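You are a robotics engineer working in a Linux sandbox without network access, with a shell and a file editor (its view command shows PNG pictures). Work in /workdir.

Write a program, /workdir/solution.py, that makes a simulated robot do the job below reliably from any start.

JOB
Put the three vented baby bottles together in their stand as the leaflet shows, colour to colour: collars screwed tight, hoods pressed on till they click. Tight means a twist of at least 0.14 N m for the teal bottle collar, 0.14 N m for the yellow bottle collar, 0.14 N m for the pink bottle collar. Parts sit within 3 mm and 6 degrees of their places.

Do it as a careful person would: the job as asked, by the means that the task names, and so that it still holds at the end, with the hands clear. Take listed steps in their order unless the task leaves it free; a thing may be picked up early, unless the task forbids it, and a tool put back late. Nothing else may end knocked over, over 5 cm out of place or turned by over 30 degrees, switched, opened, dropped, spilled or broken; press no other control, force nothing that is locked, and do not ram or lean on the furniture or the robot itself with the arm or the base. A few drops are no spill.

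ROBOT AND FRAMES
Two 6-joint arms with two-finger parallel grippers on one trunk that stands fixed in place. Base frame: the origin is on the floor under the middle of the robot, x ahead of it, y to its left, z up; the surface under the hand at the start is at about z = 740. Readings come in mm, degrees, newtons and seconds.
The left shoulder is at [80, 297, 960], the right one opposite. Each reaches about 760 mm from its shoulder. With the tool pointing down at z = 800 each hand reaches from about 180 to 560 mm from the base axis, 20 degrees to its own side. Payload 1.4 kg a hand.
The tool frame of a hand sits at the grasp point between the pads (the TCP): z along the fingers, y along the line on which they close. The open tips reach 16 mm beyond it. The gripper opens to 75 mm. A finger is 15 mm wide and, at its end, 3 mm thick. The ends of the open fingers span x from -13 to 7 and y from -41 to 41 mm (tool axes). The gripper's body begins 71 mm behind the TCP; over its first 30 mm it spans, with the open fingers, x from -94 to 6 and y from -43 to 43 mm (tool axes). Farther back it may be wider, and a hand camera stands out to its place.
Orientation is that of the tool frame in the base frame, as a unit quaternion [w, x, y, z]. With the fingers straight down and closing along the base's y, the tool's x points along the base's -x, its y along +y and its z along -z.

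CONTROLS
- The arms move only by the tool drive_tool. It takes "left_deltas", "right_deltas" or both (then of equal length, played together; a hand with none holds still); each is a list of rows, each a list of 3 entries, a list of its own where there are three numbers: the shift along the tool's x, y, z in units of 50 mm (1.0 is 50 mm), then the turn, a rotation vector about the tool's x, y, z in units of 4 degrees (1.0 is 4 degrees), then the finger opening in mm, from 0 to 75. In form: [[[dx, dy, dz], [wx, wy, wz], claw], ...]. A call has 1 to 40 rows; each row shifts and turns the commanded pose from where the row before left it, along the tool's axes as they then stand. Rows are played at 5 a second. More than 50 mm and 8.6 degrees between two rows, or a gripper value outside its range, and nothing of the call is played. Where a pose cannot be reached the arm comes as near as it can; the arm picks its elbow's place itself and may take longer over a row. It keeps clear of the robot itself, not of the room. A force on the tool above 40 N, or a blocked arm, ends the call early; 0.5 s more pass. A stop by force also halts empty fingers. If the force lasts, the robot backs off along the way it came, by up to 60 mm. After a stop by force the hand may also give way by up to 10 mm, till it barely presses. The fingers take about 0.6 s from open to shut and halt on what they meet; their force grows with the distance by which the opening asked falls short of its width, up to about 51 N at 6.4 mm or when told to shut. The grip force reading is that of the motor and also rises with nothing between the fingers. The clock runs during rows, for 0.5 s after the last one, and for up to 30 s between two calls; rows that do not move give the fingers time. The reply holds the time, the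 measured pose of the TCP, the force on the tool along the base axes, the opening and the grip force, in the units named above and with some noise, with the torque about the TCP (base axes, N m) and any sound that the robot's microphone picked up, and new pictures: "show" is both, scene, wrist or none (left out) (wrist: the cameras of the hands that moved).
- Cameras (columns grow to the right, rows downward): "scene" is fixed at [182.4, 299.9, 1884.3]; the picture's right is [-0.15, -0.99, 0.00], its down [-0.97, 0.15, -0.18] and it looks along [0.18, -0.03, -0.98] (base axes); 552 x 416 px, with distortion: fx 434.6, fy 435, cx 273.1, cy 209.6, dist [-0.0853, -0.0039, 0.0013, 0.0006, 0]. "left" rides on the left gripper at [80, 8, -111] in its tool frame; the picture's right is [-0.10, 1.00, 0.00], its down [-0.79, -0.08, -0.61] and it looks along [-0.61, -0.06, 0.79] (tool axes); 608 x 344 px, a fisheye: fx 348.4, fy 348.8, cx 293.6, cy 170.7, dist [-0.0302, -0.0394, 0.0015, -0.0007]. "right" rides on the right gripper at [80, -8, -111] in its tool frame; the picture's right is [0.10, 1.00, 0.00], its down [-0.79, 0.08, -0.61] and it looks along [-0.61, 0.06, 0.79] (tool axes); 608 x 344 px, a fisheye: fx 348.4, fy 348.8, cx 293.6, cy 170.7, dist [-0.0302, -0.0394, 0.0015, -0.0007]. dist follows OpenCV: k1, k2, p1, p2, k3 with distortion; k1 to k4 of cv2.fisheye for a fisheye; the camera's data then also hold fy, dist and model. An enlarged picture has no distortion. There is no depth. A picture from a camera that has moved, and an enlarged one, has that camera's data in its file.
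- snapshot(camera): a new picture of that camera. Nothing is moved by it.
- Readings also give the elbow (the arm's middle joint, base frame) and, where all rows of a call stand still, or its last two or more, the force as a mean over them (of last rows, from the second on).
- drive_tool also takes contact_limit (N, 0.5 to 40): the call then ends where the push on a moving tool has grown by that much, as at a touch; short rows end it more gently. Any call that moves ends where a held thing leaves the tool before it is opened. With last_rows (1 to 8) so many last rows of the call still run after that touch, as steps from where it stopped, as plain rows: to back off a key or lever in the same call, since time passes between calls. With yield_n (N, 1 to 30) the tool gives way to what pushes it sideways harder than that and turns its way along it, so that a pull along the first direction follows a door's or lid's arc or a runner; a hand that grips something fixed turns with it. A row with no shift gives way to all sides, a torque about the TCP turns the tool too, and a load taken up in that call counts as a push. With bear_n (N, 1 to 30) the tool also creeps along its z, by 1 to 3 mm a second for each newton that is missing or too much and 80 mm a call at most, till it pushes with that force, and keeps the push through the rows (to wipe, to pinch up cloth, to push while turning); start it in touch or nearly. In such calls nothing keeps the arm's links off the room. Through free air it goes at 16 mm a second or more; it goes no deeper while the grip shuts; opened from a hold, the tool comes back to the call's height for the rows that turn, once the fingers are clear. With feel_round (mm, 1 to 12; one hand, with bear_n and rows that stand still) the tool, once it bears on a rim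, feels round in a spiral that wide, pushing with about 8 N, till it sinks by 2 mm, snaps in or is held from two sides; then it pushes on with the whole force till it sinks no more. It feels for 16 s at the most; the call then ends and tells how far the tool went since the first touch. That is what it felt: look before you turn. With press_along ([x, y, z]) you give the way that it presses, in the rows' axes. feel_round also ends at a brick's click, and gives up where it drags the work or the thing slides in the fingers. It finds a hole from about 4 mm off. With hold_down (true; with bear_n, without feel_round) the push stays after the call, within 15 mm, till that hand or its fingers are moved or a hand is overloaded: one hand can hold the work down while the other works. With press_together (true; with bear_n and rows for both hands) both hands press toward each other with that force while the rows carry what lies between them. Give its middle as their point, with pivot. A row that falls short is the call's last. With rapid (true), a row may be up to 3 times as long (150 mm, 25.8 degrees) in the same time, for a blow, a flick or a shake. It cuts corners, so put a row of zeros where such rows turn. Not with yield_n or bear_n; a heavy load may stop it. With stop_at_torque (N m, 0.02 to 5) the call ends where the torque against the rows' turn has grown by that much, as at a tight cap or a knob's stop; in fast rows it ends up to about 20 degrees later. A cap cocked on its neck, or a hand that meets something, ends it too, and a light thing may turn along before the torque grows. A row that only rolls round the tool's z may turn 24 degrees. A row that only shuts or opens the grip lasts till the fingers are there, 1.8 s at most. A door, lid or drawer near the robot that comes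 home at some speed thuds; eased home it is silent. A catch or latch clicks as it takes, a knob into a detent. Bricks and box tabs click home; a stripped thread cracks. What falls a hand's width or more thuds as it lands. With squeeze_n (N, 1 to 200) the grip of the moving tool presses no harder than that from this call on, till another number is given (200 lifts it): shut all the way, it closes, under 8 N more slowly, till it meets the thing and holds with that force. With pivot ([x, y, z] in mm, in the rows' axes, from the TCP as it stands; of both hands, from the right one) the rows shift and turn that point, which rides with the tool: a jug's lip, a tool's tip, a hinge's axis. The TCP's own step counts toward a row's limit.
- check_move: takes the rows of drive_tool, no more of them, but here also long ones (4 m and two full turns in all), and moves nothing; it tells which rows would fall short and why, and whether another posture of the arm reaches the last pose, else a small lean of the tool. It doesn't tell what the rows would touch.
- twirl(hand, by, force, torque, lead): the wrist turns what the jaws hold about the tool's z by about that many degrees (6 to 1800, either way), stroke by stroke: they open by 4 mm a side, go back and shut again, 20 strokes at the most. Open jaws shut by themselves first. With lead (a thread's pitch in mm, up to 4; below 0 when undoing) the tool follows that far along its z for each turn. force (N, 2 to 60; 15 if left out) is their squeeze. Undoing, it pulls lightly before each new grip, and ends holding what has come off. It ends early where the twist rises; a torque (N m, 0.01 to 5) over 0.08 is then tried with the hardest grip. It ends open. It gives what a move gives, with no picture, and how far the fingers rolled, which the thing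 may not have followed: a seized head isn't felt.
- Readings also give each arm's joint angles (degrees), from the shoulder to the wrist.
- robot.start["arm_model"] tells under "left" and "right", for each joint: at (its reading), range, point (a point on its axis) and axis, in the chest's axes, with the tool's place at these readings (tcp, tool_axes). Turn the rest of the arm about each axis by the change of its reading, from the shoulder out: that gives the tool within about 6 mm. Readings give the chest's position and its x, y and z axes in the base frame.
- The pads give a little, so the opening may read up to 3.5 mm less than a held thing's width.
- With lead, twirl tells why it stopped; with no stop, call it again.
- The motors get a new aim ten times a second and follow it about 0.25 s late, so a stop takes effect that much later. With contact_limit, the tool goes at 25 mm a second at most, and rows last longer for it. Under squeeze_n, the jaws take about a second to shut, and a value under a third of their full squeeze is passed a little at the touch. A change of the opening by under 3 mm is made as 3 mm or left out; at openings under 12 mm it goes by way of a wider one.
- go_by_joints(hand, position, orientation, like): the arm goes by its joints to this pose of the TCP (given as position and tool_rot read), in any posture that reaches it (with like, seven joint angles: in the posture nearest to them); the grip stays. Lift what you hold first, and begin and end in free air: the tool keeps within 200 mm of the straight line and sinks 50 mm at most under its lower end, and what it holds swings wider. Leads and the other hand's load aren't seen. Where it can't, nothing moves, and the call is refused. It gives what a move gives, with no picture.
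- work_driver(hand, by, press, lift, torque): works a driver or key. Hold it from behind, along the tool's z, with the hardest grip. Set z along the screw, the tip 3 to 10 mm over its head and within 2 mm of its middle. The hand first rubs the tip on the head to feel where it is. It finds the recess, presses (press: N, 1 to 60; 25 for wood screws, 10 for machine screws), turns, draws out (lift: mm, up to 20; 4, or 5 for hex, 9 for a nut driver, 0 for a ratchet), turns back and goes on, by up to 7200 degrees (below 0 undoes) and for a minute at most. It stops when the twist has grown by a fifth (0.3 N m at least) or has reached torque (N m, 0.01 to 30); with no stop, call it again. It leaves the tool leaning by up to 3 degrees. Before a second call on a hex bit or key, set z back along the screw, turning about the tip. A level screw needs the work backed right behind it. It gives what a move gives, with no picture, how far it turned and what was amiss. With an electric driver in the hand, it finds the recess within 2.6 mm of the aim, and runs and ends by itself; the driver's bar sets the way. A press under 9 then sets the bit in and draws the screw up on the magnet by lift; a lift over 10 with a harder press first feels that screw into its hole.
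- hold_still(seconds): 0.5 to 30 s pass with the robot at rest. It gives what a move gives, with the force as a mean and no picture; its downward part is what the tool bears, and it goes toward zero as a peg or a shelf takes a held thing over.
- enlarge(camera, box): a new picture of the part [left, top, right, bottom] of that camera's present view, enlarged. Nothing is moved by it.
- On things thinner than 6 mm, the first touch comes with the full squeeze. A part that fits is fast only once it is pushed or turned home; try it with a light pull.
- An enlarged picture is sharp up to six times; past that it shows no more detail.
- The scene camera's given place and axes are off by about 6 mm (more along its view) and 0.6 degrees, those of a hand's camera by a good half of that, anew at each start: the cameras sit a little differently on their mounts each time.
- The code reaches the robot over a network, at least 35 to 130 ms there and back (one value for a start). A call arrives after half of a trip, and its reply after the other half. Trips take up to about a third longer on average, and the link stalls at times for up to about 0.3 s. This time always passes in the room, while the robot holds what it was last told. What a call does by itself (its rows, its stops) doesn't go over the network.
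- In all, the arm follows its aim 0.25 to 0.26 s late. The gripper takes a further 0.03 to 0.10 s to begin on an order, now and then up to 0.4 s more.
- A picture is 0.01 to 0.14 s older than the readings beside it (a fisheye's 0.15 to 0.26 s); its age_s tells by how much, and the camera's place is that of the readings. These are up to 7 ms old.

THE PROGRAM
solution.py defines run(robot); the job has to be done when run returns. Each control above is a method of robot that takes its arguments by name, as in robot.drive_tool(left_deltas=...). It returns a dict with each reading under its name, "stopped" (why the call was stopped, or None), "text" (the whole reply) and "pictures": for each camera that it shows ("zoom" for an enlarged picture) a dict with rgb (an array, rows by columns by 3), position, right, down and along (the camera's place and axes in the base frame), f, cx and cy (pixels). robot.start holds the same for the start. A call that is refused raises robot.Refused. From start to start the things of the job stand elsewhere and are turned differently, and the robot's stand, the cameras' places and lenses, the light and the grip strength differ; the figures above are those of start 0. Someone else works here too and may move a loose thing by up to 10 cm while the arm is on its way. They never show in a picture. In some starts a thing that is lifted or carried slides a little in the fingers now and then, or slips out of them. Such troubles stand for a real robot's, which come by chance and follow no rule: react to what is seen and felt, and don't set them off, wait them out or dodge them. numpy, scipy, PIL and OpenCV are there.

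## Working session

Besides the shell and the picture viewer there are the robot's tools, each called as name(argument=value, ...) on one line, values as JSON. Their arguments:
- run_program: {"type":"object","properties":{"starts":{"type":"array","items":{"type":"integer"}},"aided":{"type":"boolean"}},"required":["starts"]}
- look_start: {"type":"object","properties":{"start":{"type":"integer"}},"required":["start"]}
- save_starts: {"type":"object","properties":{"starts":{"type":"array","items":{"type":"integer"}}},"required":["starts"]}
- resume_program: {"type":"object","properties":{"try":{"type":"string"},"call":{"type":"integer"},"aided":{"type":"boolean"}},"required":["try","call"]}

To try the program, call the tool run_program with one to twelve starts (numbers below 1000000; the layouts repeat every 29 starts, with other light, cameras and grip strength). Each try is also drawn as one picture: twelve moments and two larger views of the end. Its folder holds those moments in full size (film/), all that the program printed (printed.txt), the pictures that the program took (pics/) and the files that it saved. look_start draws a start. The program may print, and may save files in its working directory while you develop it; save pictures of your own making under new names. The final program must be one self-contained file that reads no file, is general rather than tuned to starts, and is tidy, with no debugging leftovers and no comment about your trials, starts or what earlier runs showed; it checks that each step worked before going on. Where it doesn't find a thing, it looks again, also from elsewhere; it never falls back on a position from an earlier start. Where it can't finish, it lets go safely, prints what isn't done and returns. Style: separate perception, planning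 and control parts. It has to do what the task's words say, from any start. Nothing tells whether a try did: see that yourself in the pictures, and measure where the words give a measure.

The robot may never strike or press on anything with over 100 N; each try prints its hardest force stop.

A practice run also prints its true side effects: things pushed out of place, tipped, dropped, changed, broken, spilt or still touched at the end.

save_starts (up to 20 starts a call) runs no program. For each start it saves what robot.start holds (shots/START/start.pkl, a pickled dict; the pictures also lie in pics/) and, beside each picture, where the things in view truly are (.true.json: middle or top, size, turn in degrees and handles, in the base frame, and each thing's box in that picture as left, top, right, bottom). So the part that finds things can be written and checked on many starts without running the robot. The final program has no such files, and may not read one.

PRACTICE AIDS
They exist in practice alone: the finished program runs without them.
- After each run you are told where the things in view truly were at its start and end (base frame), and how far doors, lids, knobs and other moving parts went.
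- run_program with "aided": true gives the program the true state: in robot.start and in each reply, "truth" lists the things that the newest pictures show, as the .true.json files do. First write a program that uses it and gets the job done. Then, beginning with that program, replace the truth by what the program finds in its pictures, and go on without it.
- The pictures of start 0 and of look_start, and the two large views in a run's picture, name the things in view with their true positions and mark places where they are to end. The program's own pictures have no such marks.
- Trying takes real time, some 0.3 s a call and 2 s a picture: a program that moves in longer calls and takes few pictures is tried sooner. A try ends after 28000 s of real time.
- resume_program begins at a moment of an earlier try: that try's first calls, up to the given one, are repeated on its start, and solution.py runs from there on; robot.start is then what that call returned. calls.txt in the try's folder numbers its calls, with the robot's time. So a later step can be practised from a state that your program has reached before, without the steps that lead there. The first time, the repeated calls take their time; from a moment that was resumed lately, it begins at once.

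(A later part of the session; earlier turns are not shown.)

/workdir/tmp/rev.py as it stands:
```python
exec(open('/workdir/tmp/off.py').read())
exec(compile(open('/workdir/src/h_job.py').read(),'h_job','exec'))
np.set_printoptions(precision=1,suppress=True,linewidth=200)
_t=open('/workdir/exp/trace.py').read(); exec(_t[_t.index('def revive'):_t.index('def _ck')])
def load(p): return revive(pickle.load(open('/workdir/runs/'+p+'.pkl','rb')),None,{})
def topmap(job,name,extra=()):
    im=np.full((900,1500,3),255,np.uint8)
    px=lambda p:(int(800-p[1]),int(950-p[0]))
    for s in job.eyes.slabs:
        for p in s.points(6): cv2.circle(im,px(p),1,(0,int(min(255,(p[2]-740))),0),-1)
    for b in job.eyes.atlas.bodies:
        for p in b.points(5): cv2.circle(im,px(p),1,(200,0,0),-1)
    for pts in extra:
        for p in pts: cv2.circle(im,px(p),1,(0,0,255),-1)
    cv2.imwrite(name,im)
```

```bash
cd /workdir && sed -n 271,520p src/h_job.py
```

```text
        self.eyes.unite(well.colour)

    def tighten(self, arm):
        """Has the other hand hold the bottle, and turns the collar until it stops hard."""
        helper = self.other(arm)
        place, axes, stroke, held, helper_axes = self.planner.meeting(arm, helper)
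        self.go(arm, arm.model.joints(*carrying(arm.held, place, axes)))
        self.eyes.refit_held(self.eyes.look(arm), arm)
        tcp, axes = arm.pose()
        bottle = arm.held.carried(tcp, axes)
        in_the_way = [tcp + hand_points(arm.side, WIDEST) @ axes.T, bottle.points(2.5)]
        goal, helper_axes = carrying(held, bottle, helper_axes)
        helper.grip(WIDEST)
        self.go(helper, helper.model.joints(goal - APPROACH * helper_axes[:, 2], helper_axes), in_the_way)
        helper.glide(goal, helper_axes)
        helper.settle(PINCH, goal + helper_axes @ PINCH, 2.5, 2.5)
        try:
            helper.grip(59)
            helper.grip(0, 40)
            if not self.grips(helper, bottle):
                raise Setback(f"the second hand missed the {bottle}")
            arm.grip(0, 42)
            return self.turn_to_stop(arm, bottle.axis, stroke)
        finally:
            if self.grips(arm, bottle):
                self.leave(helper, bottle)
                self.go(helper, PARKED[helper.side], in_the_way)
            elif self.grips(helper, bottle):
                arm.held = None
                helper.held = helper.taken = bottle.within(*helper.pose())

    def turn_to_stop(self, arm, axis, stroke):
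        centre, start = arm.where(PINCH), arm.pose()[1]
        for _ in range(5):
            for angle in np.arange(0, stroke, 5 * DEG):
                arm.orbit(centre, axis, 5 * DEG, start=turn(-angle * axis) @ start)
                if arm.moment @ axis > self.TIGHT:
                    arm.follow([arm.q] * 2)
                    return
            arm.grip(66)
            arm.orbit(centre, axis, -stroke, start=turn(-stroke * axis) @ start)
            arm.settle(PINCH, centre, 2.0, 2.0)
            self.close_on(arm, arm.held)
        raise Setback(f"the collar of the {arm.held} doesn't come tight")

    def recover(self):
        """After a setback: notes what has left the fingers, and takes the hands up and away from the things."""
        self.planner.failed_grips += filter(None, [self.last_grip])
        self.last_grip = None
        for arm in self.arms.values():
            if arm.held and not self.grips(arm, arm.held):
                self.last_handled = arm, resting(arm.held, arm.where(PINCH)[:2])
                arm.held = None
            with contextlib.suppress(Setback):
                if not arm.held:
                    arm.grip(max(arm.claw, arm.gap + 18))
                if arm.where(PINCH)[2] < 930:
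                    self.get_clear(arm)

    def get_clear(self, arm):
        """Raises a hand; if it can't rise, the other arm makes room and this one goes back to its place."""
        try:
            arm.rise(9 * Planner.RAISE)
        except Setback:
            self.other(arm).rise(12 * Planner.RAISE + 12 * Planner.UNFOLD)
            arm.rise(9 * Planner.RAISE)
            self.park(arm)


# ======================================================================================
# The job: the leaflet's steps in their order, each for all three bottles.
# ======================================================================================

class Job:
    STEPS = ("bottle", "vent", "teat", "collar", "hood")
    PATIENCE = 28

    def __init__(self, robot):
        atlas = Atlas()
        self.rig = Rig(robot, atlas.models)
        self.eyes = Eyes(robot, self.rig.arms, atlas)
        self.planner = Planner(self.eyes, self.rig.arms)
        self.hands = Hands(self.rig, self.eyes, self.planner)
        self.tight, self.unfound, self.searches = set(), 0, 0

    def done(self, step, colour):
        kinds = [part.kind for part in self.eyes.stacks[colour]]
        if step == "collar":
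            return "capped" in kinds and colour in self.tight
        return step in kinds or step != "hood" and ("capped", colour) in self.eyes.inventory

    def undone(self):
        return [(step, colour) for step in self.STEPS for colour in COLOURS if not self.done(step, colour)]

    def carry_out(self):
        self.survey()
        rounds = collections.Counter()
        while self.undone():
            step = self.undone()[0][0]
            rounds[step] += 1
            if rounds[step] > self.PATIENCE:
                raise Setback(f"the {step}s take too many tries")
            to_do = self.undone()
            try:
                self.advance(step)
            except Setback as setback:
                print(f"Trying again: {setback}.")
                self.hands.recover()
            if len(self.undone()) < len(to_do):
                self.planner.failed_grips.clear()

    def survey(self):
        for arm in self.rig.arms.values():
            arm.travel(np.linspace(arm.q, PARKED[arm.side], 9))
        views = [self.eyes.look(survey=True)]
        self.eyes.slabs = sum(find_fixtures(views), [])
        for arm in self.rig.arms.values():
            for q in LOOKOUTS[arm.side]:
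                arm.travel(np.linspace(arm.q, q, 9))
                views.append(self.eyes.look(arm, survey=True))
            arm.travel(np.linspace(arm.q, PARKED[arm.side], 9))
        self.eyes.slabs = sum(find_fixtures(views), [])

    def lookouts(self):
        """Cameras and postures for a search: round the part last handled or the stand, then all over the table."""
        spots = [self.hands.last_handled] if self.hands.last_handled else []
        if any(part.kind == "well" for part in self.eyes.missing()):
            spots += [(self.hands.nearest(well), well) for well in self.eyes.known("well")[:2]]
        for arm, part in spots:
            for q in self.planner.vantages(arm, part, arm.q):
                yield arm, q
        yield None, None
        self.searches += 1
        aside = np.array([-8, 0, 0, 0, 0, 50]) * DEG * np.sin(2.0 * self.searches)
        for arm in self.rig.arms.values():
            for q in [WAITING[arm.side]] if arm.held else LOOKOUTS[arm.side] + aside:
                yield arm, q

    def search(self):
        for arm, q in self.lookouts():
            if not self.eyes.missing():
                return
            if arm:
                self.hands.go(self.hands.use(arm.side), q)
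            else:
                for arm_in_the_way in self.rig.arms.values():
                    self.hands.park(arm_in_the_way)
            self.eyes.look(arm, toppled=True)

    def advance(self, step):
        """Does the next thing that this step of the leaflet needs."""
        if self.rig.thudded:
            self.hands.check_stand()
        if len(self.eyes.missing()) > self.unfound:
            self.search()
        self.unfound = len(self.eyes.missing())
        wells = [self.eyes.well(colour) for colour in COLOURS if not self.done(step, colour)]
        if None in wells:
            self.unfound = 0
            raise Setback("the stand is not to be seen")
        wells.sort(key=lambda well: -well.foot[0])
        for arm in self.rig.arms.values():
            if arm.held:
                free = [well for well in wells if takes(well, arm.held) and not self.eyes.lying_on(well)]
                return self.deliver(self.hands.use(arm.side), free)
        for well in wells:
            if step == "collar" and top_of(well) == "collar":
                return self.hands.run_down(well)
            if step == "collar" and top_of(well) == "capped":
                bottle = well.contents()[-1]
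                costs = self.planner.grips(bottle) + self.planner.seatings(bottle)
                return self.hands.pick(self.planner.move(bottle, costs), well)
        self.fetch(step, wells)

    def candidates(self, kind, well, count):
        if kind == "bottle":
            self.name_bottles()
        parts = self.eyes.known(kind)[:count] if kind in ("vent", "teat") else self.eyes.known(kind, well.colour)[:1]
        return [part for part in self.eyes.lying_on(well) if takes(well, part)] or parts

    def name_bottles(self):
        """Gives the last bottle the colour that is left over, and looks again at those whose band wasn't seen."""
        bottles = self.eyes.known("bottle")
        named = {body.colour for body in bottles + self.eyes.stacked() if body.kind == "bottle"}
        nameless = [body for body in bottles if not body.colour]
        if len(nameless) == 1 and len(set(COLOURS) - named) == 1:
            nameless[0].colour, = set(COLOURS) - named
        elif nameless and set(COLOURS) - named:
            bottle = nameless[0]
            arm = self.hands.use(self.hands.nearest(bottle).side)
            if not any(bottle.colour for _ in self.hands.views_of(arm, bottle)):
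                self.eyes.forget(bottle)
            raise Setback("a bottle's colour wasn't known")

    def fetch(self, step, wells):
        errands, homes = [], {}
        for rank, well in enumerate(wells):
            kind = "capped" if step == "collar" and not well.stack else step
            seat = Body(kind, None if kind in ("vent", "teat") else well.colour, well.at(HANDLING[kind].seat))
            errands += [(part, seat, 3 * rank) for part in self.candidates(kind, well, len(wells))]
            homes[seat] = well
        if not errands:
            self.unfound = 0
            raise Setback(f"no {step} is to be seen")
        move, seat = self.planner.best_move(errands)
        if move.cost > Planner.HOPELESS:
            self.eyes.forget(move.part)
            raise Setback(f"there is no way to take the {move.part} where it seems to be")
        arm = self.hands.pick(move)
        if move.spot:
            self.hands.put_down(arm, move.spot)
        else:
            self.deliver(arm, [homes[seat]])

    def deliver(self, arm, wells):
        """Takes the part in a hand to one of these wells, or failing that stands it on the table."""
        if arm.held.kind == "capped" and arm.held.colour not in self.tight:
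            self.hands.tighten(arm)
            self.tight.add(arm.held.colour)
        for well in wells if self.hands.tries_with_grip < Hands.TRIES_WITH_GRIP else ():
            if self.planner.can_seat(arm, arm.held.moved(well.at(HANDLING[arm.held.kind].seat), UP)):
                return self.hands.insert(arm, well)
        self.hands.put_down(arm, self.planner.stopover(arm))

    def stand_back(self):
        """Puts down whatever is still held and takes the hands away."""
        for arm in 2 * list(self.rig.arms.values()):
            try:
                if arm.held:
                    self.hands.put_down(self.hands.use(arm.side), self.planner.stopover(arm))
                self.hands.park(arm)
            except Setback:
                self.hands.recover()

    def report(self):
        undone = [f"{colour} {step}" for step, colour in self.undone()]
        print("Not done: " + ", ".join(undone) + "." if undone else "All three bottles are put together.")


def run(robot):
    job = Job(robot)
    for phase in (job.carry_out, job.stand_back):
        try:
            phase()
        except (Setback, robot.Refused) as trouble:
            print(f"Stopping: {trouble}.")
    job.report()
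```

```bash
cd /workdir && cat mont.py; cat tmp/replay.py; cat exp/trace.py; ls exp; sed -n 1,30p runs/072_start215059/calls.txt | cut -c1-220
```

```text
import sys, cv2, numpy as np
def montage(files, cols, out, scale=1.0, label=True):
    ims=[cv2.imread(f) if isinstance(f,str) else f for f in files]
    ims=[cv2.resize(i,None,fx=scale,fy=scale,interpolation=cv2.INTER_AREA if scale<1 else cv2.INTER_CUBIC) for i in ims]
    h=max(i.shape[0] for i in ims); w=max(i.shape[1] for i in ims)
    rows=(len(ims)+cols-1)//cols
    M=np.zeros((rows*h,cols*w,3),np.uint8)
    for k,i in enumerate(ims):
        r,c=divmod(k,cols); M[r*h:r*h+i.shape[0],c*w:c*w+i.shape[1]]=i
        if label and isinstance(files[k],str):
            cv2.putText(M,files[k].split('/')[-1][:-4],(c*w+3,r*h+14),0,0.45,(0,0,255),1)
    cv2.imwrite(out,M)
if __name__=="__main__":
    montage(sys.argv[4:],int(sys.argv[2]),sys.argv[1],float(sys.argv[3]))
exec(open('/workdir/tmp/rev.py').read())
import json,re
from PIL import Image
def pic(f):
    d=json.load(open(f[:-4]+'.json')); d['rgb']=np.array(Image.open(f).convert('RGB')); return d
def quat(q): return Rotation.from_quat([*q[1:],q[0]]).as_matrix()
class RArm:
    held=None; gap=75.
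    def __init__(s,side,model): s.side,s.model,s.q,s.slack=side,model,PARKED[side],np.zeros(6)
    def pose(s): return s.model.tool(s.q,s.slack)
class Replay:
    def __init__(s,run):
        s.i=int(run.split('start')[1]); s.start=pickle.load(open(f'/workdir/shots/0/start.pkl','rb'))
        s.files=[f for f in sorted(glob.glob(f'/workdir/runs/{run}/pics/*.png'),key=lambda f:int(f.split('/')[-1].split('_')[0])) if '/000_' not in f]; s.k=0
        s.mount={}
        for side in SIDES:
            p=s.start['pictures'][side]; R=quat(s.start[side+'_tool_rot']); v=View(p)
            s.mount[side]=((v.eye-s.start[side+'_position'])@R,R.T@v.axes)
    def enlarge(s,**k): s.k+=1; return dict(pictures=dict(zoom=pic(s.files[s.k-1])))
    def snapshot(s,camera): s.k+=1; return dict(pictures={camera:pic(s.files[s.k-1])})
    def next_arm(s,arms):
        f=s.files[s.k]; side=f.split('_')[-1][:-4]
        if side=='zoom': return None
        v=View(pic(f)); R=v.axes@s.mount[side][1].T; arms[side].q=inverse(side,v.eye-R@s.mount[side][0],R); return arms[side]
def truth(i):
    T={}
    for c in ('scene','left','right'):
        for t in json.load(open(f'/workdir/shots/{i}/pics/000_{c}.true.json'))['things']: T[(t['name'],tuple(t['centre']))]=t
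    return list(T.values())
def resurvey(run,n=9,hook=None):
    R=Replay(run); at=Atlas(); arms={s:RArm(s,at.models[s]) for s in SIDES}; E=Eyes(R,arms,at)
    views=[E.look(survey=True)]; E.slabs=sum(find_fixtures(views),[])
    if hook: hook(E,views[-1])
    for k in range(n):
        views.append(E.look(R.next_arm(arms),survey=True))
        if hook: hook(E,views[-1])
    return E,views,R


# ---- development tracing (not part of the final program)
import pickle, time, re, traceback, os
np.set_printoptions(precision=1,suppress=True,linewidth=200)
_LOG=open('log.txt','w'); _S=dict(n=0,clock=0,truth=None,depth=0,pic=0)
def log(*a): print('#%d %.0fs'%(_S['n'],_S['clock']),' '*_S['depth'],*a,file=_LOG,flush=True)
class Logged:
    def __init__(s,robot): s.r=robot; s.start=robot.start; s.Refused=robot.Refused
    def __getattr__(s,name):
        f=getattr(s.r,name)
        def g(**kw):
            r=f(**kw); _S['n']+=1; _S['clock']=r.get('clock',_S['clock'])
            if name=='snapshot': _S['picture']=r['pictures'][kw['camera']]
            if r.get('truth') and name!='drive_tool': _S['truth']=r['truth']
            extra=[l for l in r['text'].split('\n') if l and not re.match(r'(stops so far|clock|left_|right_|chest|taken|left joints|right joints|[\d.]+ times)',l)]
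            if extra or r['stopped']: log('[%s]'%name,extra)
            return r
        return g
def tnear(p,r=40):
    return ' | '.join('%s %s t%d z%s'%(t['name'].split()[-1],np.array(t['centre']).astype(int),t['tilt'],t['foot_top_z'][0]) for t in _S['truth'] or [] if flat_distance(t['centre'],p)<r)
def overlay(view,bodies,name,scale=1.0):
    im=cv2.resize(view.rgb[...,::-1],None,fx=scale,fy=scale,interpolation=cv2.INTER_CUBIC).copy()
    for b in bodies:
        try: px=Edges.of(view,b,[o for o in bodies if o is not b]).pixels
        except Exception: continue
        for u in px: cv2.circle(im,tuple(np.round(((u+.5)*scale-.5)*16).astype(int)),9,(0,0,255),-1,cv2.LINE_AA,4)
    cv2.imwrite(name,im)
def desc(x):
    if isinstance(x,Body): return '%s@%s'%(x,x.foot)+('' if abs(x.axis[2])>.9999 else ' ax%s'%(x.axis/DEG))
    if isinstance(x,Arm): return x.side
    if isinstance(x,Move): return 'Move(%.0f %s %s lean%.0f %s)'%(x.cost,x.side,desc(x.part),np.arctan2(-x.held.axis[0],-x.held.axis[2])/DEG,desc(x.spot) if x.spot else '')
    return '' if isinstance(x,(View,np.ndarray)) else str(x)
def wrap(cls,name,before=None,after=None,nest=False):
    f=getattr(cls,name)
    def g(self,*a,**k):
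        if before: before(self,*a,**k)
        _S['depth']+=nest
        try: r=f(self,*a,**k)
        finally: _S['depth']-=nest
        if after: after(self,r,*a,**k)
        return r
    setattr(cls,name,g)
for _n in ('pick','put_down','insert','run_down','tighten','recover'): wrap(Hands,_n,lambda s,*a,_n=_n:log(_n.upper(),*map(desc,a)),nest=True)
wrap(Job,'search',lambda s:log('SEARCH',s.eyes.missing()),lambda s,r:log('searched; missing',s.eyes.missing()),True)
wrap(Job,'survey',after=lambda s,r:log('SURVEY',[(b,int(s.eyes.merits[b])) for b in s.eyes.atlas.bodies if s.eyes.merits[b]<3],'missing',s.eyes.missing(),'slabs',[x.frame[0] for x in s.eyes.slabs[::4]],'shift',[m.errors[ArmModel.SHIFT] for m in s.eyes.atlas.models.values()]))
_fits=[]
wrap(Arm,'read',after=lambda s,r,reply:setattr(s,'force',np.array(reply[s.side+'_wrist_force'])))
wrap(Fit,'__init__',after=lambda s,r,*a,**k:_fits.append(s) or _fits.__delitem__(slice(0,-8)))
def _look(s,view,arm=None,**k):
    _S['pic']=_S['n']; _S['view']=view; overlay(view,s.atlas.landmarks(view)[:12]+s.stacked()+s.held(),'v%04d.jpg'%_S['n'])
wrap(Eyes,'look',after=_look)
def _loc(s,r,view,guess,*a,**k):
    f=_fits[-1]; _S['locs']=_S.get('locs',[])[-3:]+[(r,max(x.quality for x in _fits[-2:]))]
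    if not r and f.count>24 or f.quality<.65 and f.count>24 or np.linalg.norm(f.body.foot-guess.foot)>2.5: log('locate',guess,'q%.2f n%d'%(f.quality,f.count),'d',f.body.foot-guess.foot,*(['ax',f.body.axis[:2]/DEG] if abs(f.body.axis[2])<.99999 else []),'' if r else 'FAILED')
    if not r and f.count>24: overlay(view,[f.body],'f%04d.jpg'%_S['n'],1.5)
wrap(Eyes,'locate',after=_loc)
def _rel(s,r,view,part,h):
    f=max(_fits,key=lambda f:f.quality+.1*(f is _fits[0])); ray=unit(part.at(h)-view.eye); side=unit(np.cross(UP,ray)); B=np.array([ray,side,np.cross(ray,side)])
    _S['rel']=(part.at(h),f.body.at(h),r.at(h),f.quality,ray); arm=min(s.arms.values(),key=lambda a:np.linalg.norm(a.where(PINCH)-part.at(h)))
    log('reloc',part.kind,'q%.2f n%d'%(f.quality,f.count),'ray/side/up',B@(f.body.at(h)-part.at(h)),'elbow %.0f'%(arm.q[2]/DEG),'' if r is not part else 'UNUSED')
    if r is part: overlay(view,[f.body],'f%04d.jpg'%_S['n'],1.5)
wrap(Eyes,'relocate',lambda *a:_fits.clear(),_rel)
def _ref0(s,view,arm): _S['held']=arm.held; _fits.clear()
def _ref(s,r,view,arm):
    _S['hq']=max(f.quality for f in _fits)
    if not r: overlay(view,s.held(),'f%04d.jpg'%_S['n'],1.5)
    if len(_fits)>1 or not r or np.linalg.norm(arm.held.middle()-_S['held'].middle())>1.5: log('held q',np.array([f.quality*100 for f in _fits]).astype(int),'d',arm.held.middle()-_S['held'].middle(),'ang %.1f'%(angle_between(arm.held.axis,_S['held'].axis)/DEG),'' if r else 'FAILED')
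wrap(Eyes,'refit_held',_ref0,_ref)
import sys
wrap(Eyes,'forget',lambda s,b:b in s.merits and _S['clock']>45 and sys._getframe(2).f_code.co_name!='pick' and log('FORGOT',desc(b),'in',sys._getframe(2).f_code.co_name,'merit %.1f'%s.merits[b]))
wrap(Eyes,'doubt',lambda s,b:sys._getframe(2).f_code.co_name=='inspect' and log('DOUBT',*map(desc,b)))
wrap(Eyes,'note',lambda s,b,*a:_S['clock']>45 and log('note',desc(b),a[:1]))
wrap(Arm,'settle',lambda s,*a:_S.update(n0=_S['n']),lambda s,r,spot,goal,*a:r and log('settle x%d'%(_S['n']-_S['n0']),'step mm',np.prod(s.fine_step(spot,goal),0)[Arm.FINE]))
def _tr0(s,goal,moved): _S['aim']=s.aim
def _tr(s,r,goal,moved):
    d=_S.setdefault('drift',{}).setdefault(s.side,[np.eye(3),np.zeros(3)]); R=s.aim[1]@_S['aim'][1].T
    d[0],d[1]=R@d[0],R@(d[1]+[400,0,850]-_S['aim'][0])+s.aim[0]-[400,0,850]
    print(_S['n'],s.side,*np.round((s.q-goal)/DEG,2),*moved.astype(int),*np.round(d[1],2),*np.round(turn_of(d[0])/DEG,2),*np.round(s.q/DEG),file=_TRIM,flush=True)
_TRIM=open('trim.txt','w'); wrap(Arm,'trim',_tr0,_tr)
wrap(Hands,'close_on',lambda s,arm,part:_S.update(p0=arm.where(PINCH)),lambda s,r,arm,part:log('gap',arm.gap,'crept',arm.where(PINCH)-_S['p0']))
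wrap(Eyes,'collar_height',after=lambda s,r,*a:log('collar height %.1f'%r))
wrap(Hands,'lower',after=lambda s,r,arm,well,*a:log('lowered',r[0],'F',arm.force))
def _route(s,path,arm,goal,more=()):
    tcps,axes=arm.model.tool(path); c=s.terrain(more=more).arm_cost(arm.side,s.cloud(arm),path,tcps-10*UP,axes)
    if c.max()>max(c[0],c[-1],6): log('ROUTE crowded',c[0],c.max(),c[-1],'at',c.argmax())
wrap(Planner,'route',after=_route)
wrap(Hands,'check_stand',lambda s:log('CHECK_STAND'),nest=True)
wrap(Hands,'press_home',after=lambda s,r,arm:log('pressed',r))
wrap(Arm,'orbit',after=lambda s,r,centre,axis,angle,*a,**k:log('orbit %.0f'%(angle/DEG),'off',s.where(PINCH)-centre,'M %.2f'%(s.moment@axis),'F',s.force))
KIND=dict(bottle='bottle',tube='vent',teat='teat',collar='collar',hood='hood',stand='stand')
def tfind(kind,p):
    c=[t for t in _S['truth'] or [] if KIND.get(t['name'].split()[-1])==kind and np.linalg.norm(t['centre']-p)<35]
    return min(c,key=lambda t:np.linalg.norm(t['centre']-p)) if c else None
def _sight(s,r,arm,well):
    h=arm.held.carried(*arm.pose()); view=_S['view']; out=unit((h.middle()-view.eye)*[1,1,0]); B=np.array([out,np.cross(UP,out),UP])
    e=68 if h.kind=='vent' else 0; msg=['sight',h.kind,'lean %.0f'%(np.arccos(-arm.held.axis[2])/DEG),'est',B@(h.at(e)-r.at(e)),'tilt',(B@h.axis/DEG)[:2]]
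    a,b=tfind(h.kind,h.middle()),tfind('bottle',well.at(62)) if well.stack and h.kind!='bottle' else None
    if a and b:
        true=np.array(a['centre'])-b['centre']+[0,0,54+8-HANDLING[h.kind].seat-h.shape.height/2]
        msg+=['ERR',B@(h.middle()-r.middle()-true),'truetilt',a['tilt']]
        pickle.dump(dict(pic=_S['picture'],eye=view.eye,axes=view.axes,pose=arm.pose(),gap=arm.gap,kind=h.kind,before=(_S['held'].foot,_S['held'].axis),after=(arm.held.foot,arm.held.axis),well=well.foot,stack=[(x.kind,x.foot) for x in well.stack],seat=r.foot,a=a,b=b,rel=_S.get('rel'),taken=(arm.taken.foot,arm.taken.axis)),open('s%04d.pkl'%_S['n'],'wb'))
    log(*msg,'q%.0f'%(100*_S['hq']))
wrap(Hands,'sight_seat',after=_sight)
_cs=Hands.check_seated
def _check(s,arm,well):
    try: _cs(s,arm,well)
    finally: log('truth:',tnear(well.foot))
def _fos(s,r,view,seat):
    f=max(_fits,key=lambda f:f.quality); m=HANDLING[seat.kind].mouth
    log('onseat',seat,'q%.2f n%d'%(f.quality,f.count),'d',f.body.at(m)-seat.at(m),'ax',f.body.axis[:2]/DEG,'' if r else 'FAILED')
    if not r: overlay(view,[f.body],'f%04d.jpg'%_S['n'],1.5)
wrap(Eyes,'find_on_seat',lambda *a:_fits.clear(),_fos)
Hands.check_seated=_check
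_print=print
def _p(*a): log('>>>',*a); _print(*a)
class Pick(pickle.Pickler):
    def reducer_override(s,o):
        if isinstance(o,Shape): return (str,('SHAPE',))
        if type(o).__module__==Job.__module__ and not isinstance(o,type):
            return (dict,(),None,None,iter([('__cls',type(o).__name__),('__vars',[(k,[*v.items()] if k=='merits' else v) for k,v in vars(o).items() if k!='robot'])]))
        return NotImplemented
def revive(o,robot,memo):
    if id(o) in memo: return memo[id(o)]
    if isinstance(o,dict) and '__cls' in o:
        c=globals()[o['__cls']]; x=memo[id(o)]=c.__new__(c)
        for k,v in o['__vars']: v=revive(v,robot,memo); setattr(x,k,dict(v) if k=='merits' else v)
        if c is Body: x.shape=SHAPES[x.kind]
        elif c in (Rig,Eyes): x.robot=robot
        return x
    if isinstance(o,dict): x=memo[id(o)]={}; x.update({k:revive(v,robot,memo) for k,v in o.items()}); return x
    if isinstance(o,list): x=memo[id(o)]=[]; x.extend(revive(v,robot,memo) for v in o); return x
    if type(o) is tuple: return tuple(revive(v,robot,memo) for v in o)
    return o
def _ck(s,step):
    Pick(open('ck%04d.pkl'%_S['n'],'wb')).dump(s); log('== advance',step,'cpu %.0f'%time.process_time())
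    if step==STOP_AT or _S['n']>1150: raise KeyboardInterrupt
wrap(Job,'advance',_ck)
RESUME=STOP_AT=RESUMES=None
if os.path.exists('/workdir/exp/options.py'): exec(open('/workdir/exp/options.py').read())
def run(robot):
    global print,RESUME
    if RESUMES: RESUME='/workdir/runs/%s.pkl'%RESUMES[min(RESUMES,key=lambda t:abs(t-robot.start['clock']))]
    robot=Logged(robot); job=Job(robot)
    if RESUME:
        raw=pickle.load(open(RESUME,'rb')); job=revive(raw,robot,{}); Job.survey=lambda s:None; vars(job.rig).setdefault('thudded',False); _S['n']=int(RESUME[-8:-4])
        robot.start=pickle.load(open(os.path.dirname(RESUME)+'/start.pkl','rb'))
    pickle.dump(dict(pictures=dict(scene=robot.start['pictures']['scene'])),open('start.pkl','wb'))
    print=lambda *a,**k: _print(*a,**k) if k else _p(*a)
    for phase in (job.carry_out,job.stand_back):
        try: phase()
        except (Setback,robot.Refused) as trouble: print('Stopping:',trouble)
        except KeyboardInterrupt: break
        except Exception: print(traceback.format_exc()[-900:]); break
    job.report()
asm.py
base.py
dev.py
e1.py
e10.py
e11.py
e12.py
e13.py
e14.py
e2.py
e3.py
e4.py
e5.py
e6.py
e7.py
e8.py
e9.py
options.py
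paths.py
probe.py
probe2.py
scr.py
trace.py
vis.py
1 4.0 s drive_tool
2 7.3 s drive_tool
3 7.5 s enlarge
4 7.5 s enlarge
5 7.6 s enlarge
6 7.6 s enlarge
7 20.3 s drive_tool
8 20.3 s snapshot
9 26.3 s drive_tool
10 26.4 s snapshot
11 30.6 s drive_tool
12 30.7 s snapshot
13 34.8 s drive_tool
14 34.8 s snapshot
15 39.1 s drive_tool
16 39.2 s snapshot
17 44.5 s drive_tool
18 44.6 s snapshot
19 49.9 s drive_tool
20 52.8 s drive_tool
21 52.9 s snapshot
22 59.3 s drive_tool
23 59.3 s snapshot
24 64.5 s drive_tool
25 64.6 s snapshot
26 69.3 s drive_tool
27 69.3 s snapshot
28 73.7 s drive_tool
29 86.4 s drive_tool
30 86.5 s snapshot
```

```bash
cd /workdir && cat tmp/sheet.py; cat tmp/stats.py; ls runs/072_start215059/pics | grep png | sed -n 1,120p | tr '\n' ' '; sed -n 95,150p runs/072_start215059/calls.txt | cut -c1-160
```

```text
import sys, glob, cv2
sys.path.insert(0,'/workdir')
from mont import montage
ims=[]
for d in sorted(glob.glob('runs/%s_*'%sys.argv[1])):
    F=sorted(glob.glob(d+'/film/*.png'))
    for f in (F[6],F[11]):
        im=cv2.resize(cv2.imread(f),(400,300),interpolation=cv2.INTER_AREA)
        cv2.putText(im,d.split('start')[1]+' '+f.split('_')[-1][:-4],(4,292),0,0.6,(0,0,255),2); ims.append(im)
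montage(ims,4,'tmp/sheet.png')
import sys,glob,re,collections,numpy as np
np.set_printoptions(precision=1,suppress=True,linewidth=200)
R=collections.defaultdict(list); S=[]
for pat in sys.argv[1:]:
  for f in sorted(glob.glob('/workdir/runs/%s*/log.txt'%pat)):
    L=open(f).read().split('\n'); k=0
    for i,l in enumerate(L):
        if 'INSERT' in l: k=0
        if 'settle' in l: S.append(int(re.search(r'x(\d+)',l)[1]))
        if 'lowered' in l:
            m=re.search(r'sight (\w+) lean (\d+) est \[(.*?)\]',L[i-1])
            if m and k==0 and not('033_start1' in f and i>330): R[m[1]].append([*map(float,m[3].split()),'True' in l,int(m[2])])
            k+=1
for k,v in R.items():
    v=np.array(v); print(k,len(v),'ok %.2f'%v[:,3].mean(),'mean',v[:,:3].mean(0),'std',v[:,:3].std(0),'fails',v[v[:,3]==0][:,[0,1,2,4]].tolist())
print('settle calls',sorted(collections.Counter(S).items()))
000_left.png 000_right.png 000_scene.png 004_zoom.png 005_zoom.png 006_zoom.png 007_zoom.png 010_left.png 013_left.png 015_left.png 018_left.png 020_left.png 023_left.png 027_right.png 030_right.png 033_right.png 035_right.png 040_left.png 043_left.png 047_left.png 054_left.png 056_left.png 059_left.png 062_left.png 066_left.png 070_left.png 072_left.png 076_left.png 081_left.png 087_left.png 089_left.png 092_left.png 094_left.png 098_left.png 101_left.png 104_left.png 107_left.png 110_left.png 116_left.png 119_left.png 121_left.png 124_left.png 128_left.png 131_left.png 134_left.png 137_left.png 140_left.png 146_left.png 148_left.png 151_left.png 155_left.png 158_left.png 162_left.png 164_left.png 167_left.png 173_left.png 179_left.png 181_left.png 183_left.png 187_left.png 190_left.png 193_left.png 195_left.png 198_left.png 210_left.png 217_left.png 223_left.png 225_left.png 227_left.png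 230_zoom.png 231_zoom.png 232_zoom.png 233_zoom.png 237_left.png 240_left.png 242_left.png 244_zoom.png 245_zoom.png 246_zoom.png 247_zoom.png 252_left.png 254_left.png 256_left.png 259_zoom.png 260_zoom.png 261_zoom.png 262_zoom.png 266_left.png 268_left.png 271_left.png 273_zoom.png 274_zoom.png 275_zoom.png 276_zoom.png 280_left.png 283_left.png 285_left.png 287_zoom.png 288_zoom.png 289_zoom.png 290_zoom.png 295_left.png 297_left.png 299_left.png 301_zoom.png 302_zoom.png 303_zoom.png 304_zoom.png 306_left.png 309_left.png 311_left.png 313_left.png 315_left.png 319_left.png 322_left.png 324_left.png 326_zoom.png 327_zoom.png 328_zoom.png 329_zoom.png 95 202.9 s snapshot
96 205.5 s drive_tool
97 205.5 s snapshot
98 208.6 s drive_tool
99 211.0 s drive_tool
100 211.0 s snapshot
101 213.8 s drive_tool
102 216.2 s drive_tool
103 216.2 s snapshot
104 218.4 s drive_tool
105 221.3 s drive_tool
106 221.4 s snapshot
107 226.5 s drive_tool
108 226.5 s snapshot
109 228.3 s drive_tool
110 230.4 s drive_tool
111 230.4 s snapshot
112 233.7 s drive_tool
113 236.0 s drive_tool
114 236.1 s snapshot
115 238.8 s drive_tool
116 240.3 s drive_tool
117 242.5 s drive_tool
118 245.3 s drive_tool
119 245.3 s snapshot
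120 249.4 s drive_tool
121 249.4 s snapshot
122 253.1 s drive_tool
123 253.2 s snapshot
124 255.8 s drive_tool
125 258.2 s drive_tool
126 260.6 s drive_tool
127 260.6 s snapshot
128 263.3 s drive_tool
129 265.4 s drive_tool
130 265.5 s snapshot
131 267.0 s drive_tool
132 270.0 s drive_tool
133 270.0 s snapshot
134 275.6 s drive_tool
135 275.6 s snapshot
136 276.7 s drive_tool
137 279.0 s drive_tool
138 279.1 s snapshot
139 282.2 s drive_tool
140 284.6 s drive_tool
141 286.9 s drive_tool
142 289.3 s drive_tool
143 289.3 s snapshot
144 292.2 s drive_tool
145 293.8 s drive_tool
146 295.9 s drive_tool
147 300.0 s drive_tool
148 300.0 s snapshot
149 304.2 s drive_tool
150 304.3 s snapshot
```

```bash
cd /workdir && P=runs/072_start215059/pics; python3 mont.py tmp/a.png 3 0.85 $P/190_left.png $P/193_left.png $P/195_left.png $P/198_left.png $P/210_left.png $P/217_left.png $P/223_left.png $P/225_left.png $P/227_left.png; sed -n 170,225p runs/072_start215059/calls.txt | tr '\n' ';'
```

```text
170 343.0 s drive_tool;171 345.8 s drive_tool;172 348.3 s drive_tool;173 350.9 s drive_tool;174 353.6 s drive_tool;175 356.0 s drive_tool;176 356.0 s snapshot;177 359.1 s drive_tool;178 360.9 s drive_tool;179 362.0 s drive_tool;180 364.8 s drive_tool;181 365.8 s drive_tool;182 369.0 s drive_tool;183 369.1 s snapshot;184 370.6 s drive_tool;185 373.4 s drive_tool;186 374.3 s drive_tool;187 376.8 s drive_tool;188 376.8 s snapshot;189 382.2 s drive_tool;190 382.3 s snapshot;191 389.4 s drive_tool;192 389.5 s snapshot;193 397.4 s drive_tool;194 397.4 s enlarge;195 397.5 s enlarge;196 397.5 s enlarge;197 397.6 s enlarge;198 408.9 s drive_tool;199 409.8 s drive_tool;200 414.6 s drive_tool;201 414.7 s snapshot;202 420.6 s drive_tool;203 420.7 s snapshot;204 425.4 s drive_tool;205 425.4 s snapshot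;206 433.5 s drive_tool;207 433.5 s enlarge;208 433.6 s enlarge;209 433.6 s enlarge;210 433.7 s enlarge;211 444.8 s drive_tool;212 445.8 s drive_tool;213 450.6 s drive_tool;214 450.6 s snapshot;215 456.7 s drive_tool;216 456.7 s snapshot;217 461.7 s drive_tool;218 461.7 s snapshot;219 469.8 s drive_tool;220 469.8 s enlarge;221 469.9 s enlarge;222 469.9 s enlarge;223 469.9 s enlarge;224 481.0 s drive_tool;225 481.9 s drive_tool;
```

View /workdir/tmp/a.png

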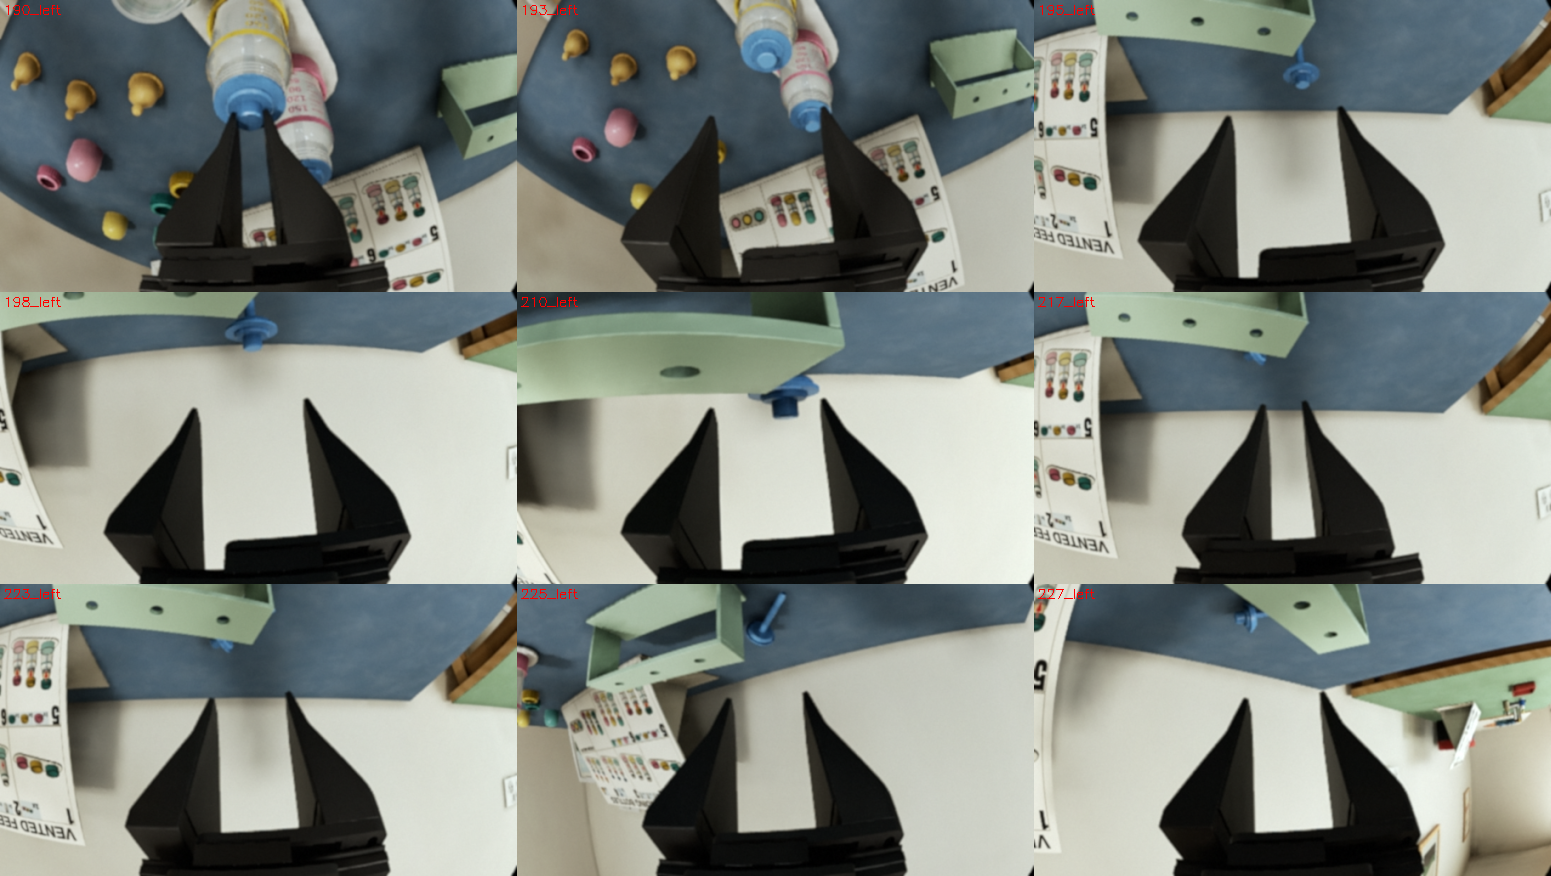

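```bash
cd /workdir && P=runs/072_start551312/pics; ls $P | grep png | sed -n 15,62p | tr '\n' ' '; echo; sed -n 85,125p runs/072_start551312/calls.txt | tr '\n' ';'; echo; ls runs/071_start406292/pics | grep png | sed -n 40,100p | tr '\n' ' '
```

```text
025_left.png 029_right.png 032_right.png 034_right.png 037_right.png 041_left.png 044_left.png 048_left.png 055_left.png 057_left.png 060_left.png 062_left.png 066_left.png 069_left.png 072_left.png 075_left.png 078_left.png 084_left.png 086_left.png 089_left.png 091_left.png 094_left.png 098_left.png 100_left.png 104_left.png 107_left.png 117_left.png 119_left.png 122_left.png 124_zoom.png 125_zoom.png 126_zoom.png 127_zoom.png 128_zoom.png 129_zoom.png 132_left.png 134_left.png 137_left.png 139_left.png 142_left.png 144_left.png 148_right.png 150_right.png 153_right.png 155_right.png 161_left.png 163_left.png 166_left.png 
85 176.7 s drive_tool;86 179.0 s drive_tool;87 179.1 s snapshot;88 180.5 s drive_tool;89 182.1 s drive_tool;90 184.1 s drive_tool;91 185.3 s drive_tool;92 187.8 s drive_tool;93 188.8 s drive_tool;94 191.7 s drive_tool;95 191.7 s snapshot;96 199.1 s drive_tool;97 199.2 s snapshot;98 208.8 s drive_tool;99 208.9 s snapshot;100 216.3 s drive_tool;101 216.4 s enlarge;102 216.4 s enlarge;103 216.5 s enlarge;104 216.5 s enlarge;105 216.6 s enlarge;106 216.6 s enlarge;107 226.2 s drive_tool;108 226.3 s snapshot;109 232.7 s drive_tool;110 232.8 s snapshot;111 238.8 s drive_tool;112 238.9 s snapshot;113 245.2 s drive_tool;114 245.2 s snapshot;115 252.0 s drive_tool;116 252.0 s snapshot;117 259.6 s drive_tool;118 259.6 s snapshot;119 267.4 s drive_tool;120 270.8 s drive_tool;121 270.8 s snapshot;122 276.9 s drive_tool;123 276.9 s snapshot;124 283.3 s drive_tool;125 283.4 s snapshot;
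117_left.png 119_left.png 124_left.png 127_left.png 131_left.png 133_left.png 137_left.png 141_left.png 147_left.png 149_left.png 152_left.png 154_left.png 156_left.png 159_left.png 162_left.png 165_left.png 167_left.png 175_left.png 177_left.png 180_left.png 185_left.png 188_left.png 190_left.png 193_left.png 195_left.png 201_left.png 203_left.png 205_left.png 213_left.png 215_left.png 218_left.png 221_left.png 224_left.png 228_left.png 236_left.png 239_left.png 241_left.png 244_left.png 246_left.png 249_left.png 251_left.png 254_left.png 256_left.png 259_left.png 263_left.png 269_left.png 271_left.png 273_left.png 277_left.png 282_left.png 285_left.png 287_left.png 290_left.png 293_left.png 299_left.png 301_left.png 303_left.png 305_left.png 308_left.png 311_left.png 313_left.png 
```

```bash
cd /workdir && P=runs/072_start551312/pics; Q=runs/071_start406292/pics; python3 mont.py tmp/a.png 3 0.85 $P/100_left.png $P/104_left.png $P/107_left.png $P/117_left.png $P/119_left.png $P/122_left.png $P/132_left.png $P/134_left.png $P/139_left.png;  python3 mont.py tmp/b.png 4 0.62 $Q/195_left.png $Q/201_left.png $Q/203_left.png $Q/205_left.png $Q/213_left.png $Q/215_left.png $Q/218_left.png $Q/221_left.png $Q/224_left.png $Q/228_left.png $Q/236_left.png $Q/239_left.png
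```

```text
(no output)
```

View /workdir/tmp/a.png

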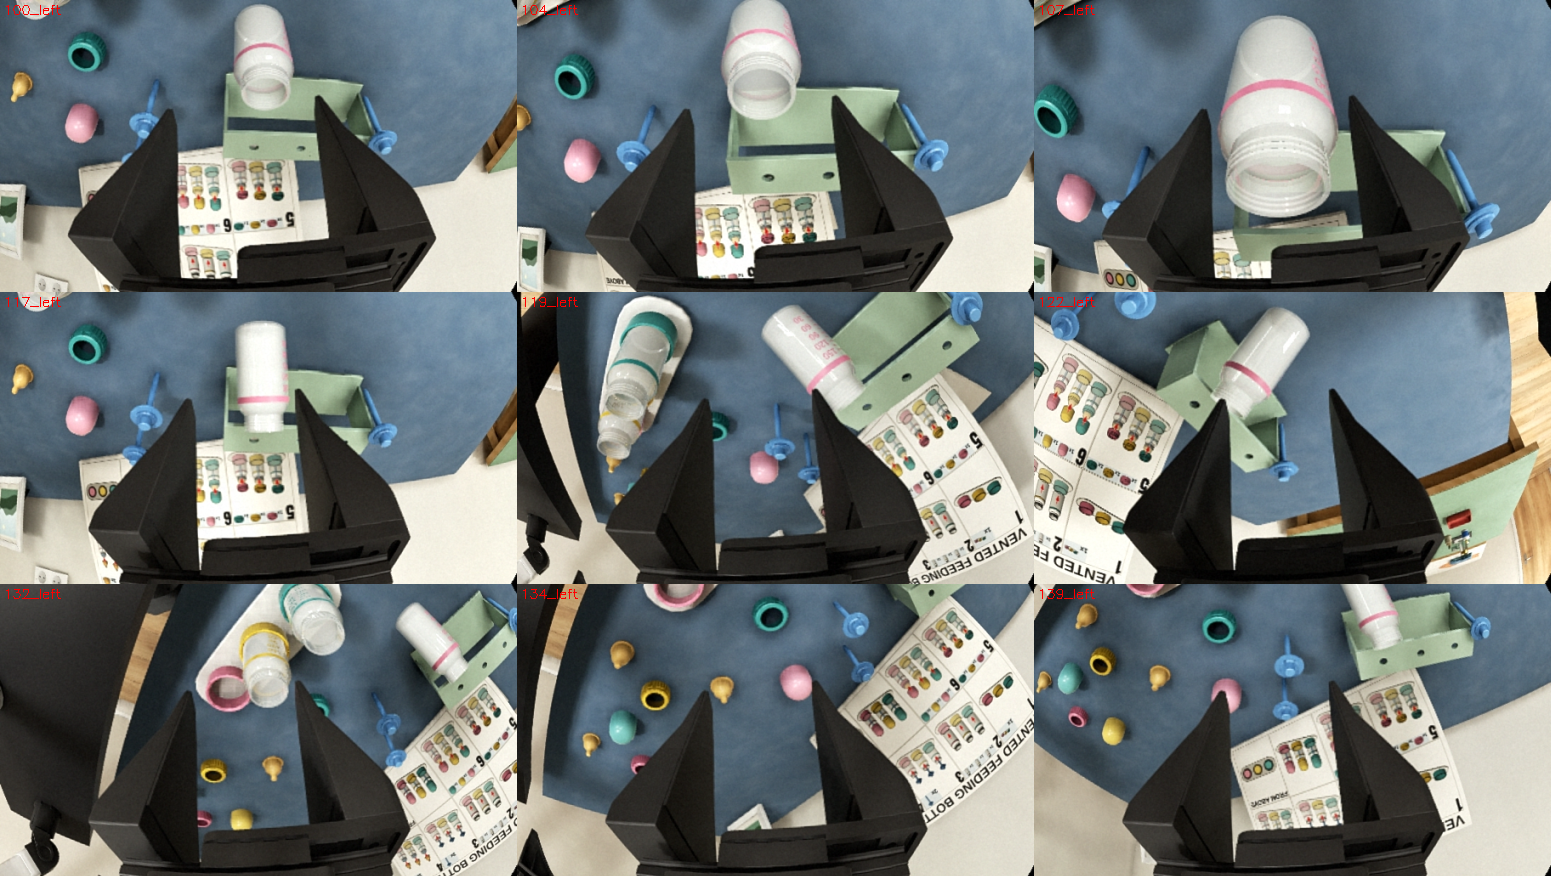

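View /workdir/tmp/b.png

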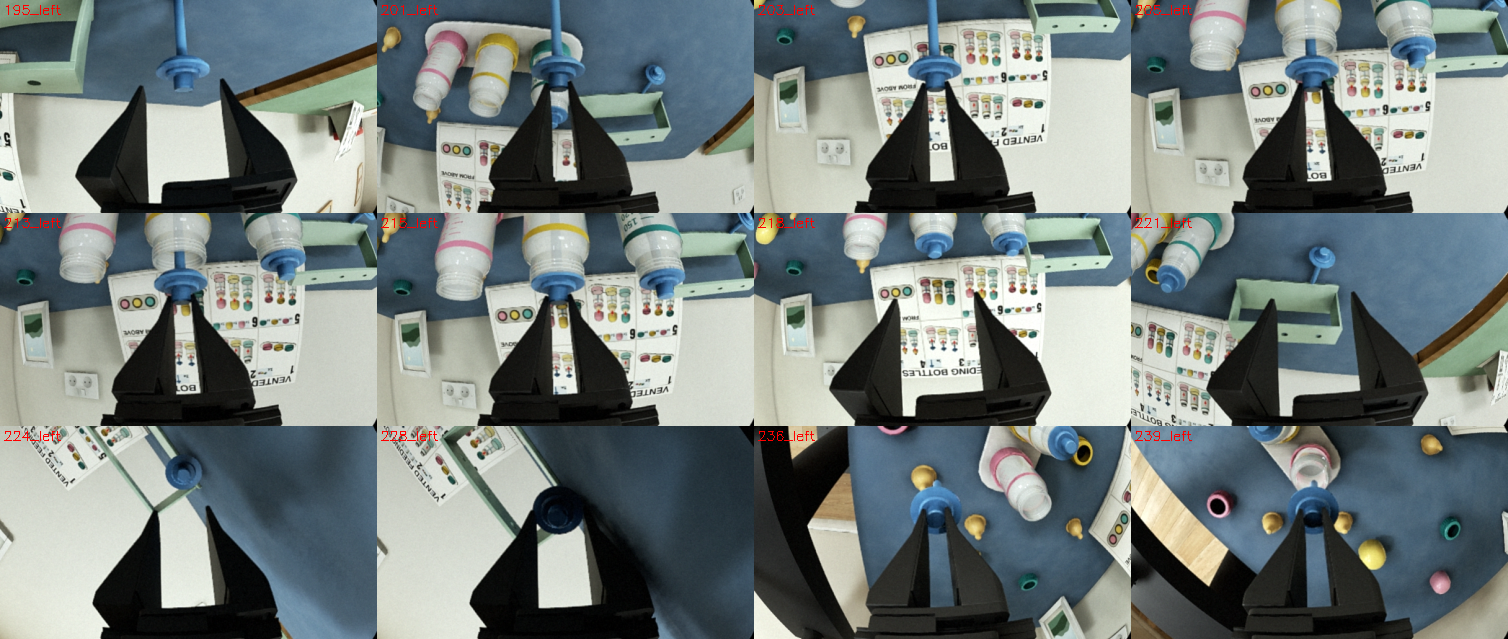

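```bash
cd /workdir && Q=runs/071_start406292/pics; python3 mont.py tmp/b.png 3 0.8 $Q/180_left.png $Q/185_left.png $Q/188_left.png $Q/131_left.png $Q/133_left.png $Q/137_left.png $Q/141_left.png $Q/147_left.png $Q/149_left.png; ls -d runs/*start* | awk -F'start' '{print $2%29, $0}' | awk '$1==24' | tr '\n' ' '; ls runs/072_start556906/pics | grep png | sed -n 70,200p | tr '\n' ' '
```

```text
24 runs/053_start24 24 runs/061_start1474 24 runs/072_start215059 170_left.png 173_left.png 178_left.png 181_left.png 183_left.png 185_left.png 188_left.png 191_left.png 195_right.png 198_right.png 200_right.png 206_right.png 208_right.png 210_right.png 213_right.png 219_right.png 222_right.png 225_left.png 229_left.png 232_left.png 237_left.png 240_left.png 242_left.png 248_left.png 250_left.png 254_left.png 256_left.png 259_left.png 262_left.png 267_left.png 270_left.png 272_left.png 276_left.png 279_left.png 282_left.png 286_right.png 289_right.png 293_right.png 299_right.png 301_right.png 303_right.png 310_right.png 313_right.png 317_right.png 319_right.png 322_right.png 325_right.png 330_right.png 333_right.png 335_right.png 337_right.png 339_right.png 342_right.png 344_right.png 347_right.png 352_right.png 359_right.png 361_right.png 363_right.png 366_right.png 371_right.png 376_right.png 378_right.png 385_left.png 388_left.png 391_left.png 396_left.png 398_left.png 400_left.png 403_left.png 408_left.png 411_left.png 414_right.png 417_right.png 420_right.png 425_right.png 428_right.png 430_right.png 434_right.png 436_right.png 439_right.png 441_right.png 444_right.png 455_right.png 527_right.png 529_right.png 532_right.png 540_right.png 546_right.png 563_right.png 565_right.png 567_right.png 571_right.png 574_right.png 577_right.png 580_left.png 583_left.png 587_left.png 592_left.png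 594_left.png 596_left.png 600_left.png 603_left.png 606_left.png 608_left.png 611_left.png 614_left.png 667_left.png 669_left.png 672_left.png 675_left.png 684_left.png 686_left.png 688_left.png 691_zoom.png 692_zoom.png 693_zoom.png 694_zoom.png 695_zoom.png 696_zoom.png 698_left.png 700_left.png 702_left.png 704_left.png 706_left.png 708_left.png 711_right.png 713_right.png 716_right.png 719_right.png 725_right.png 
```

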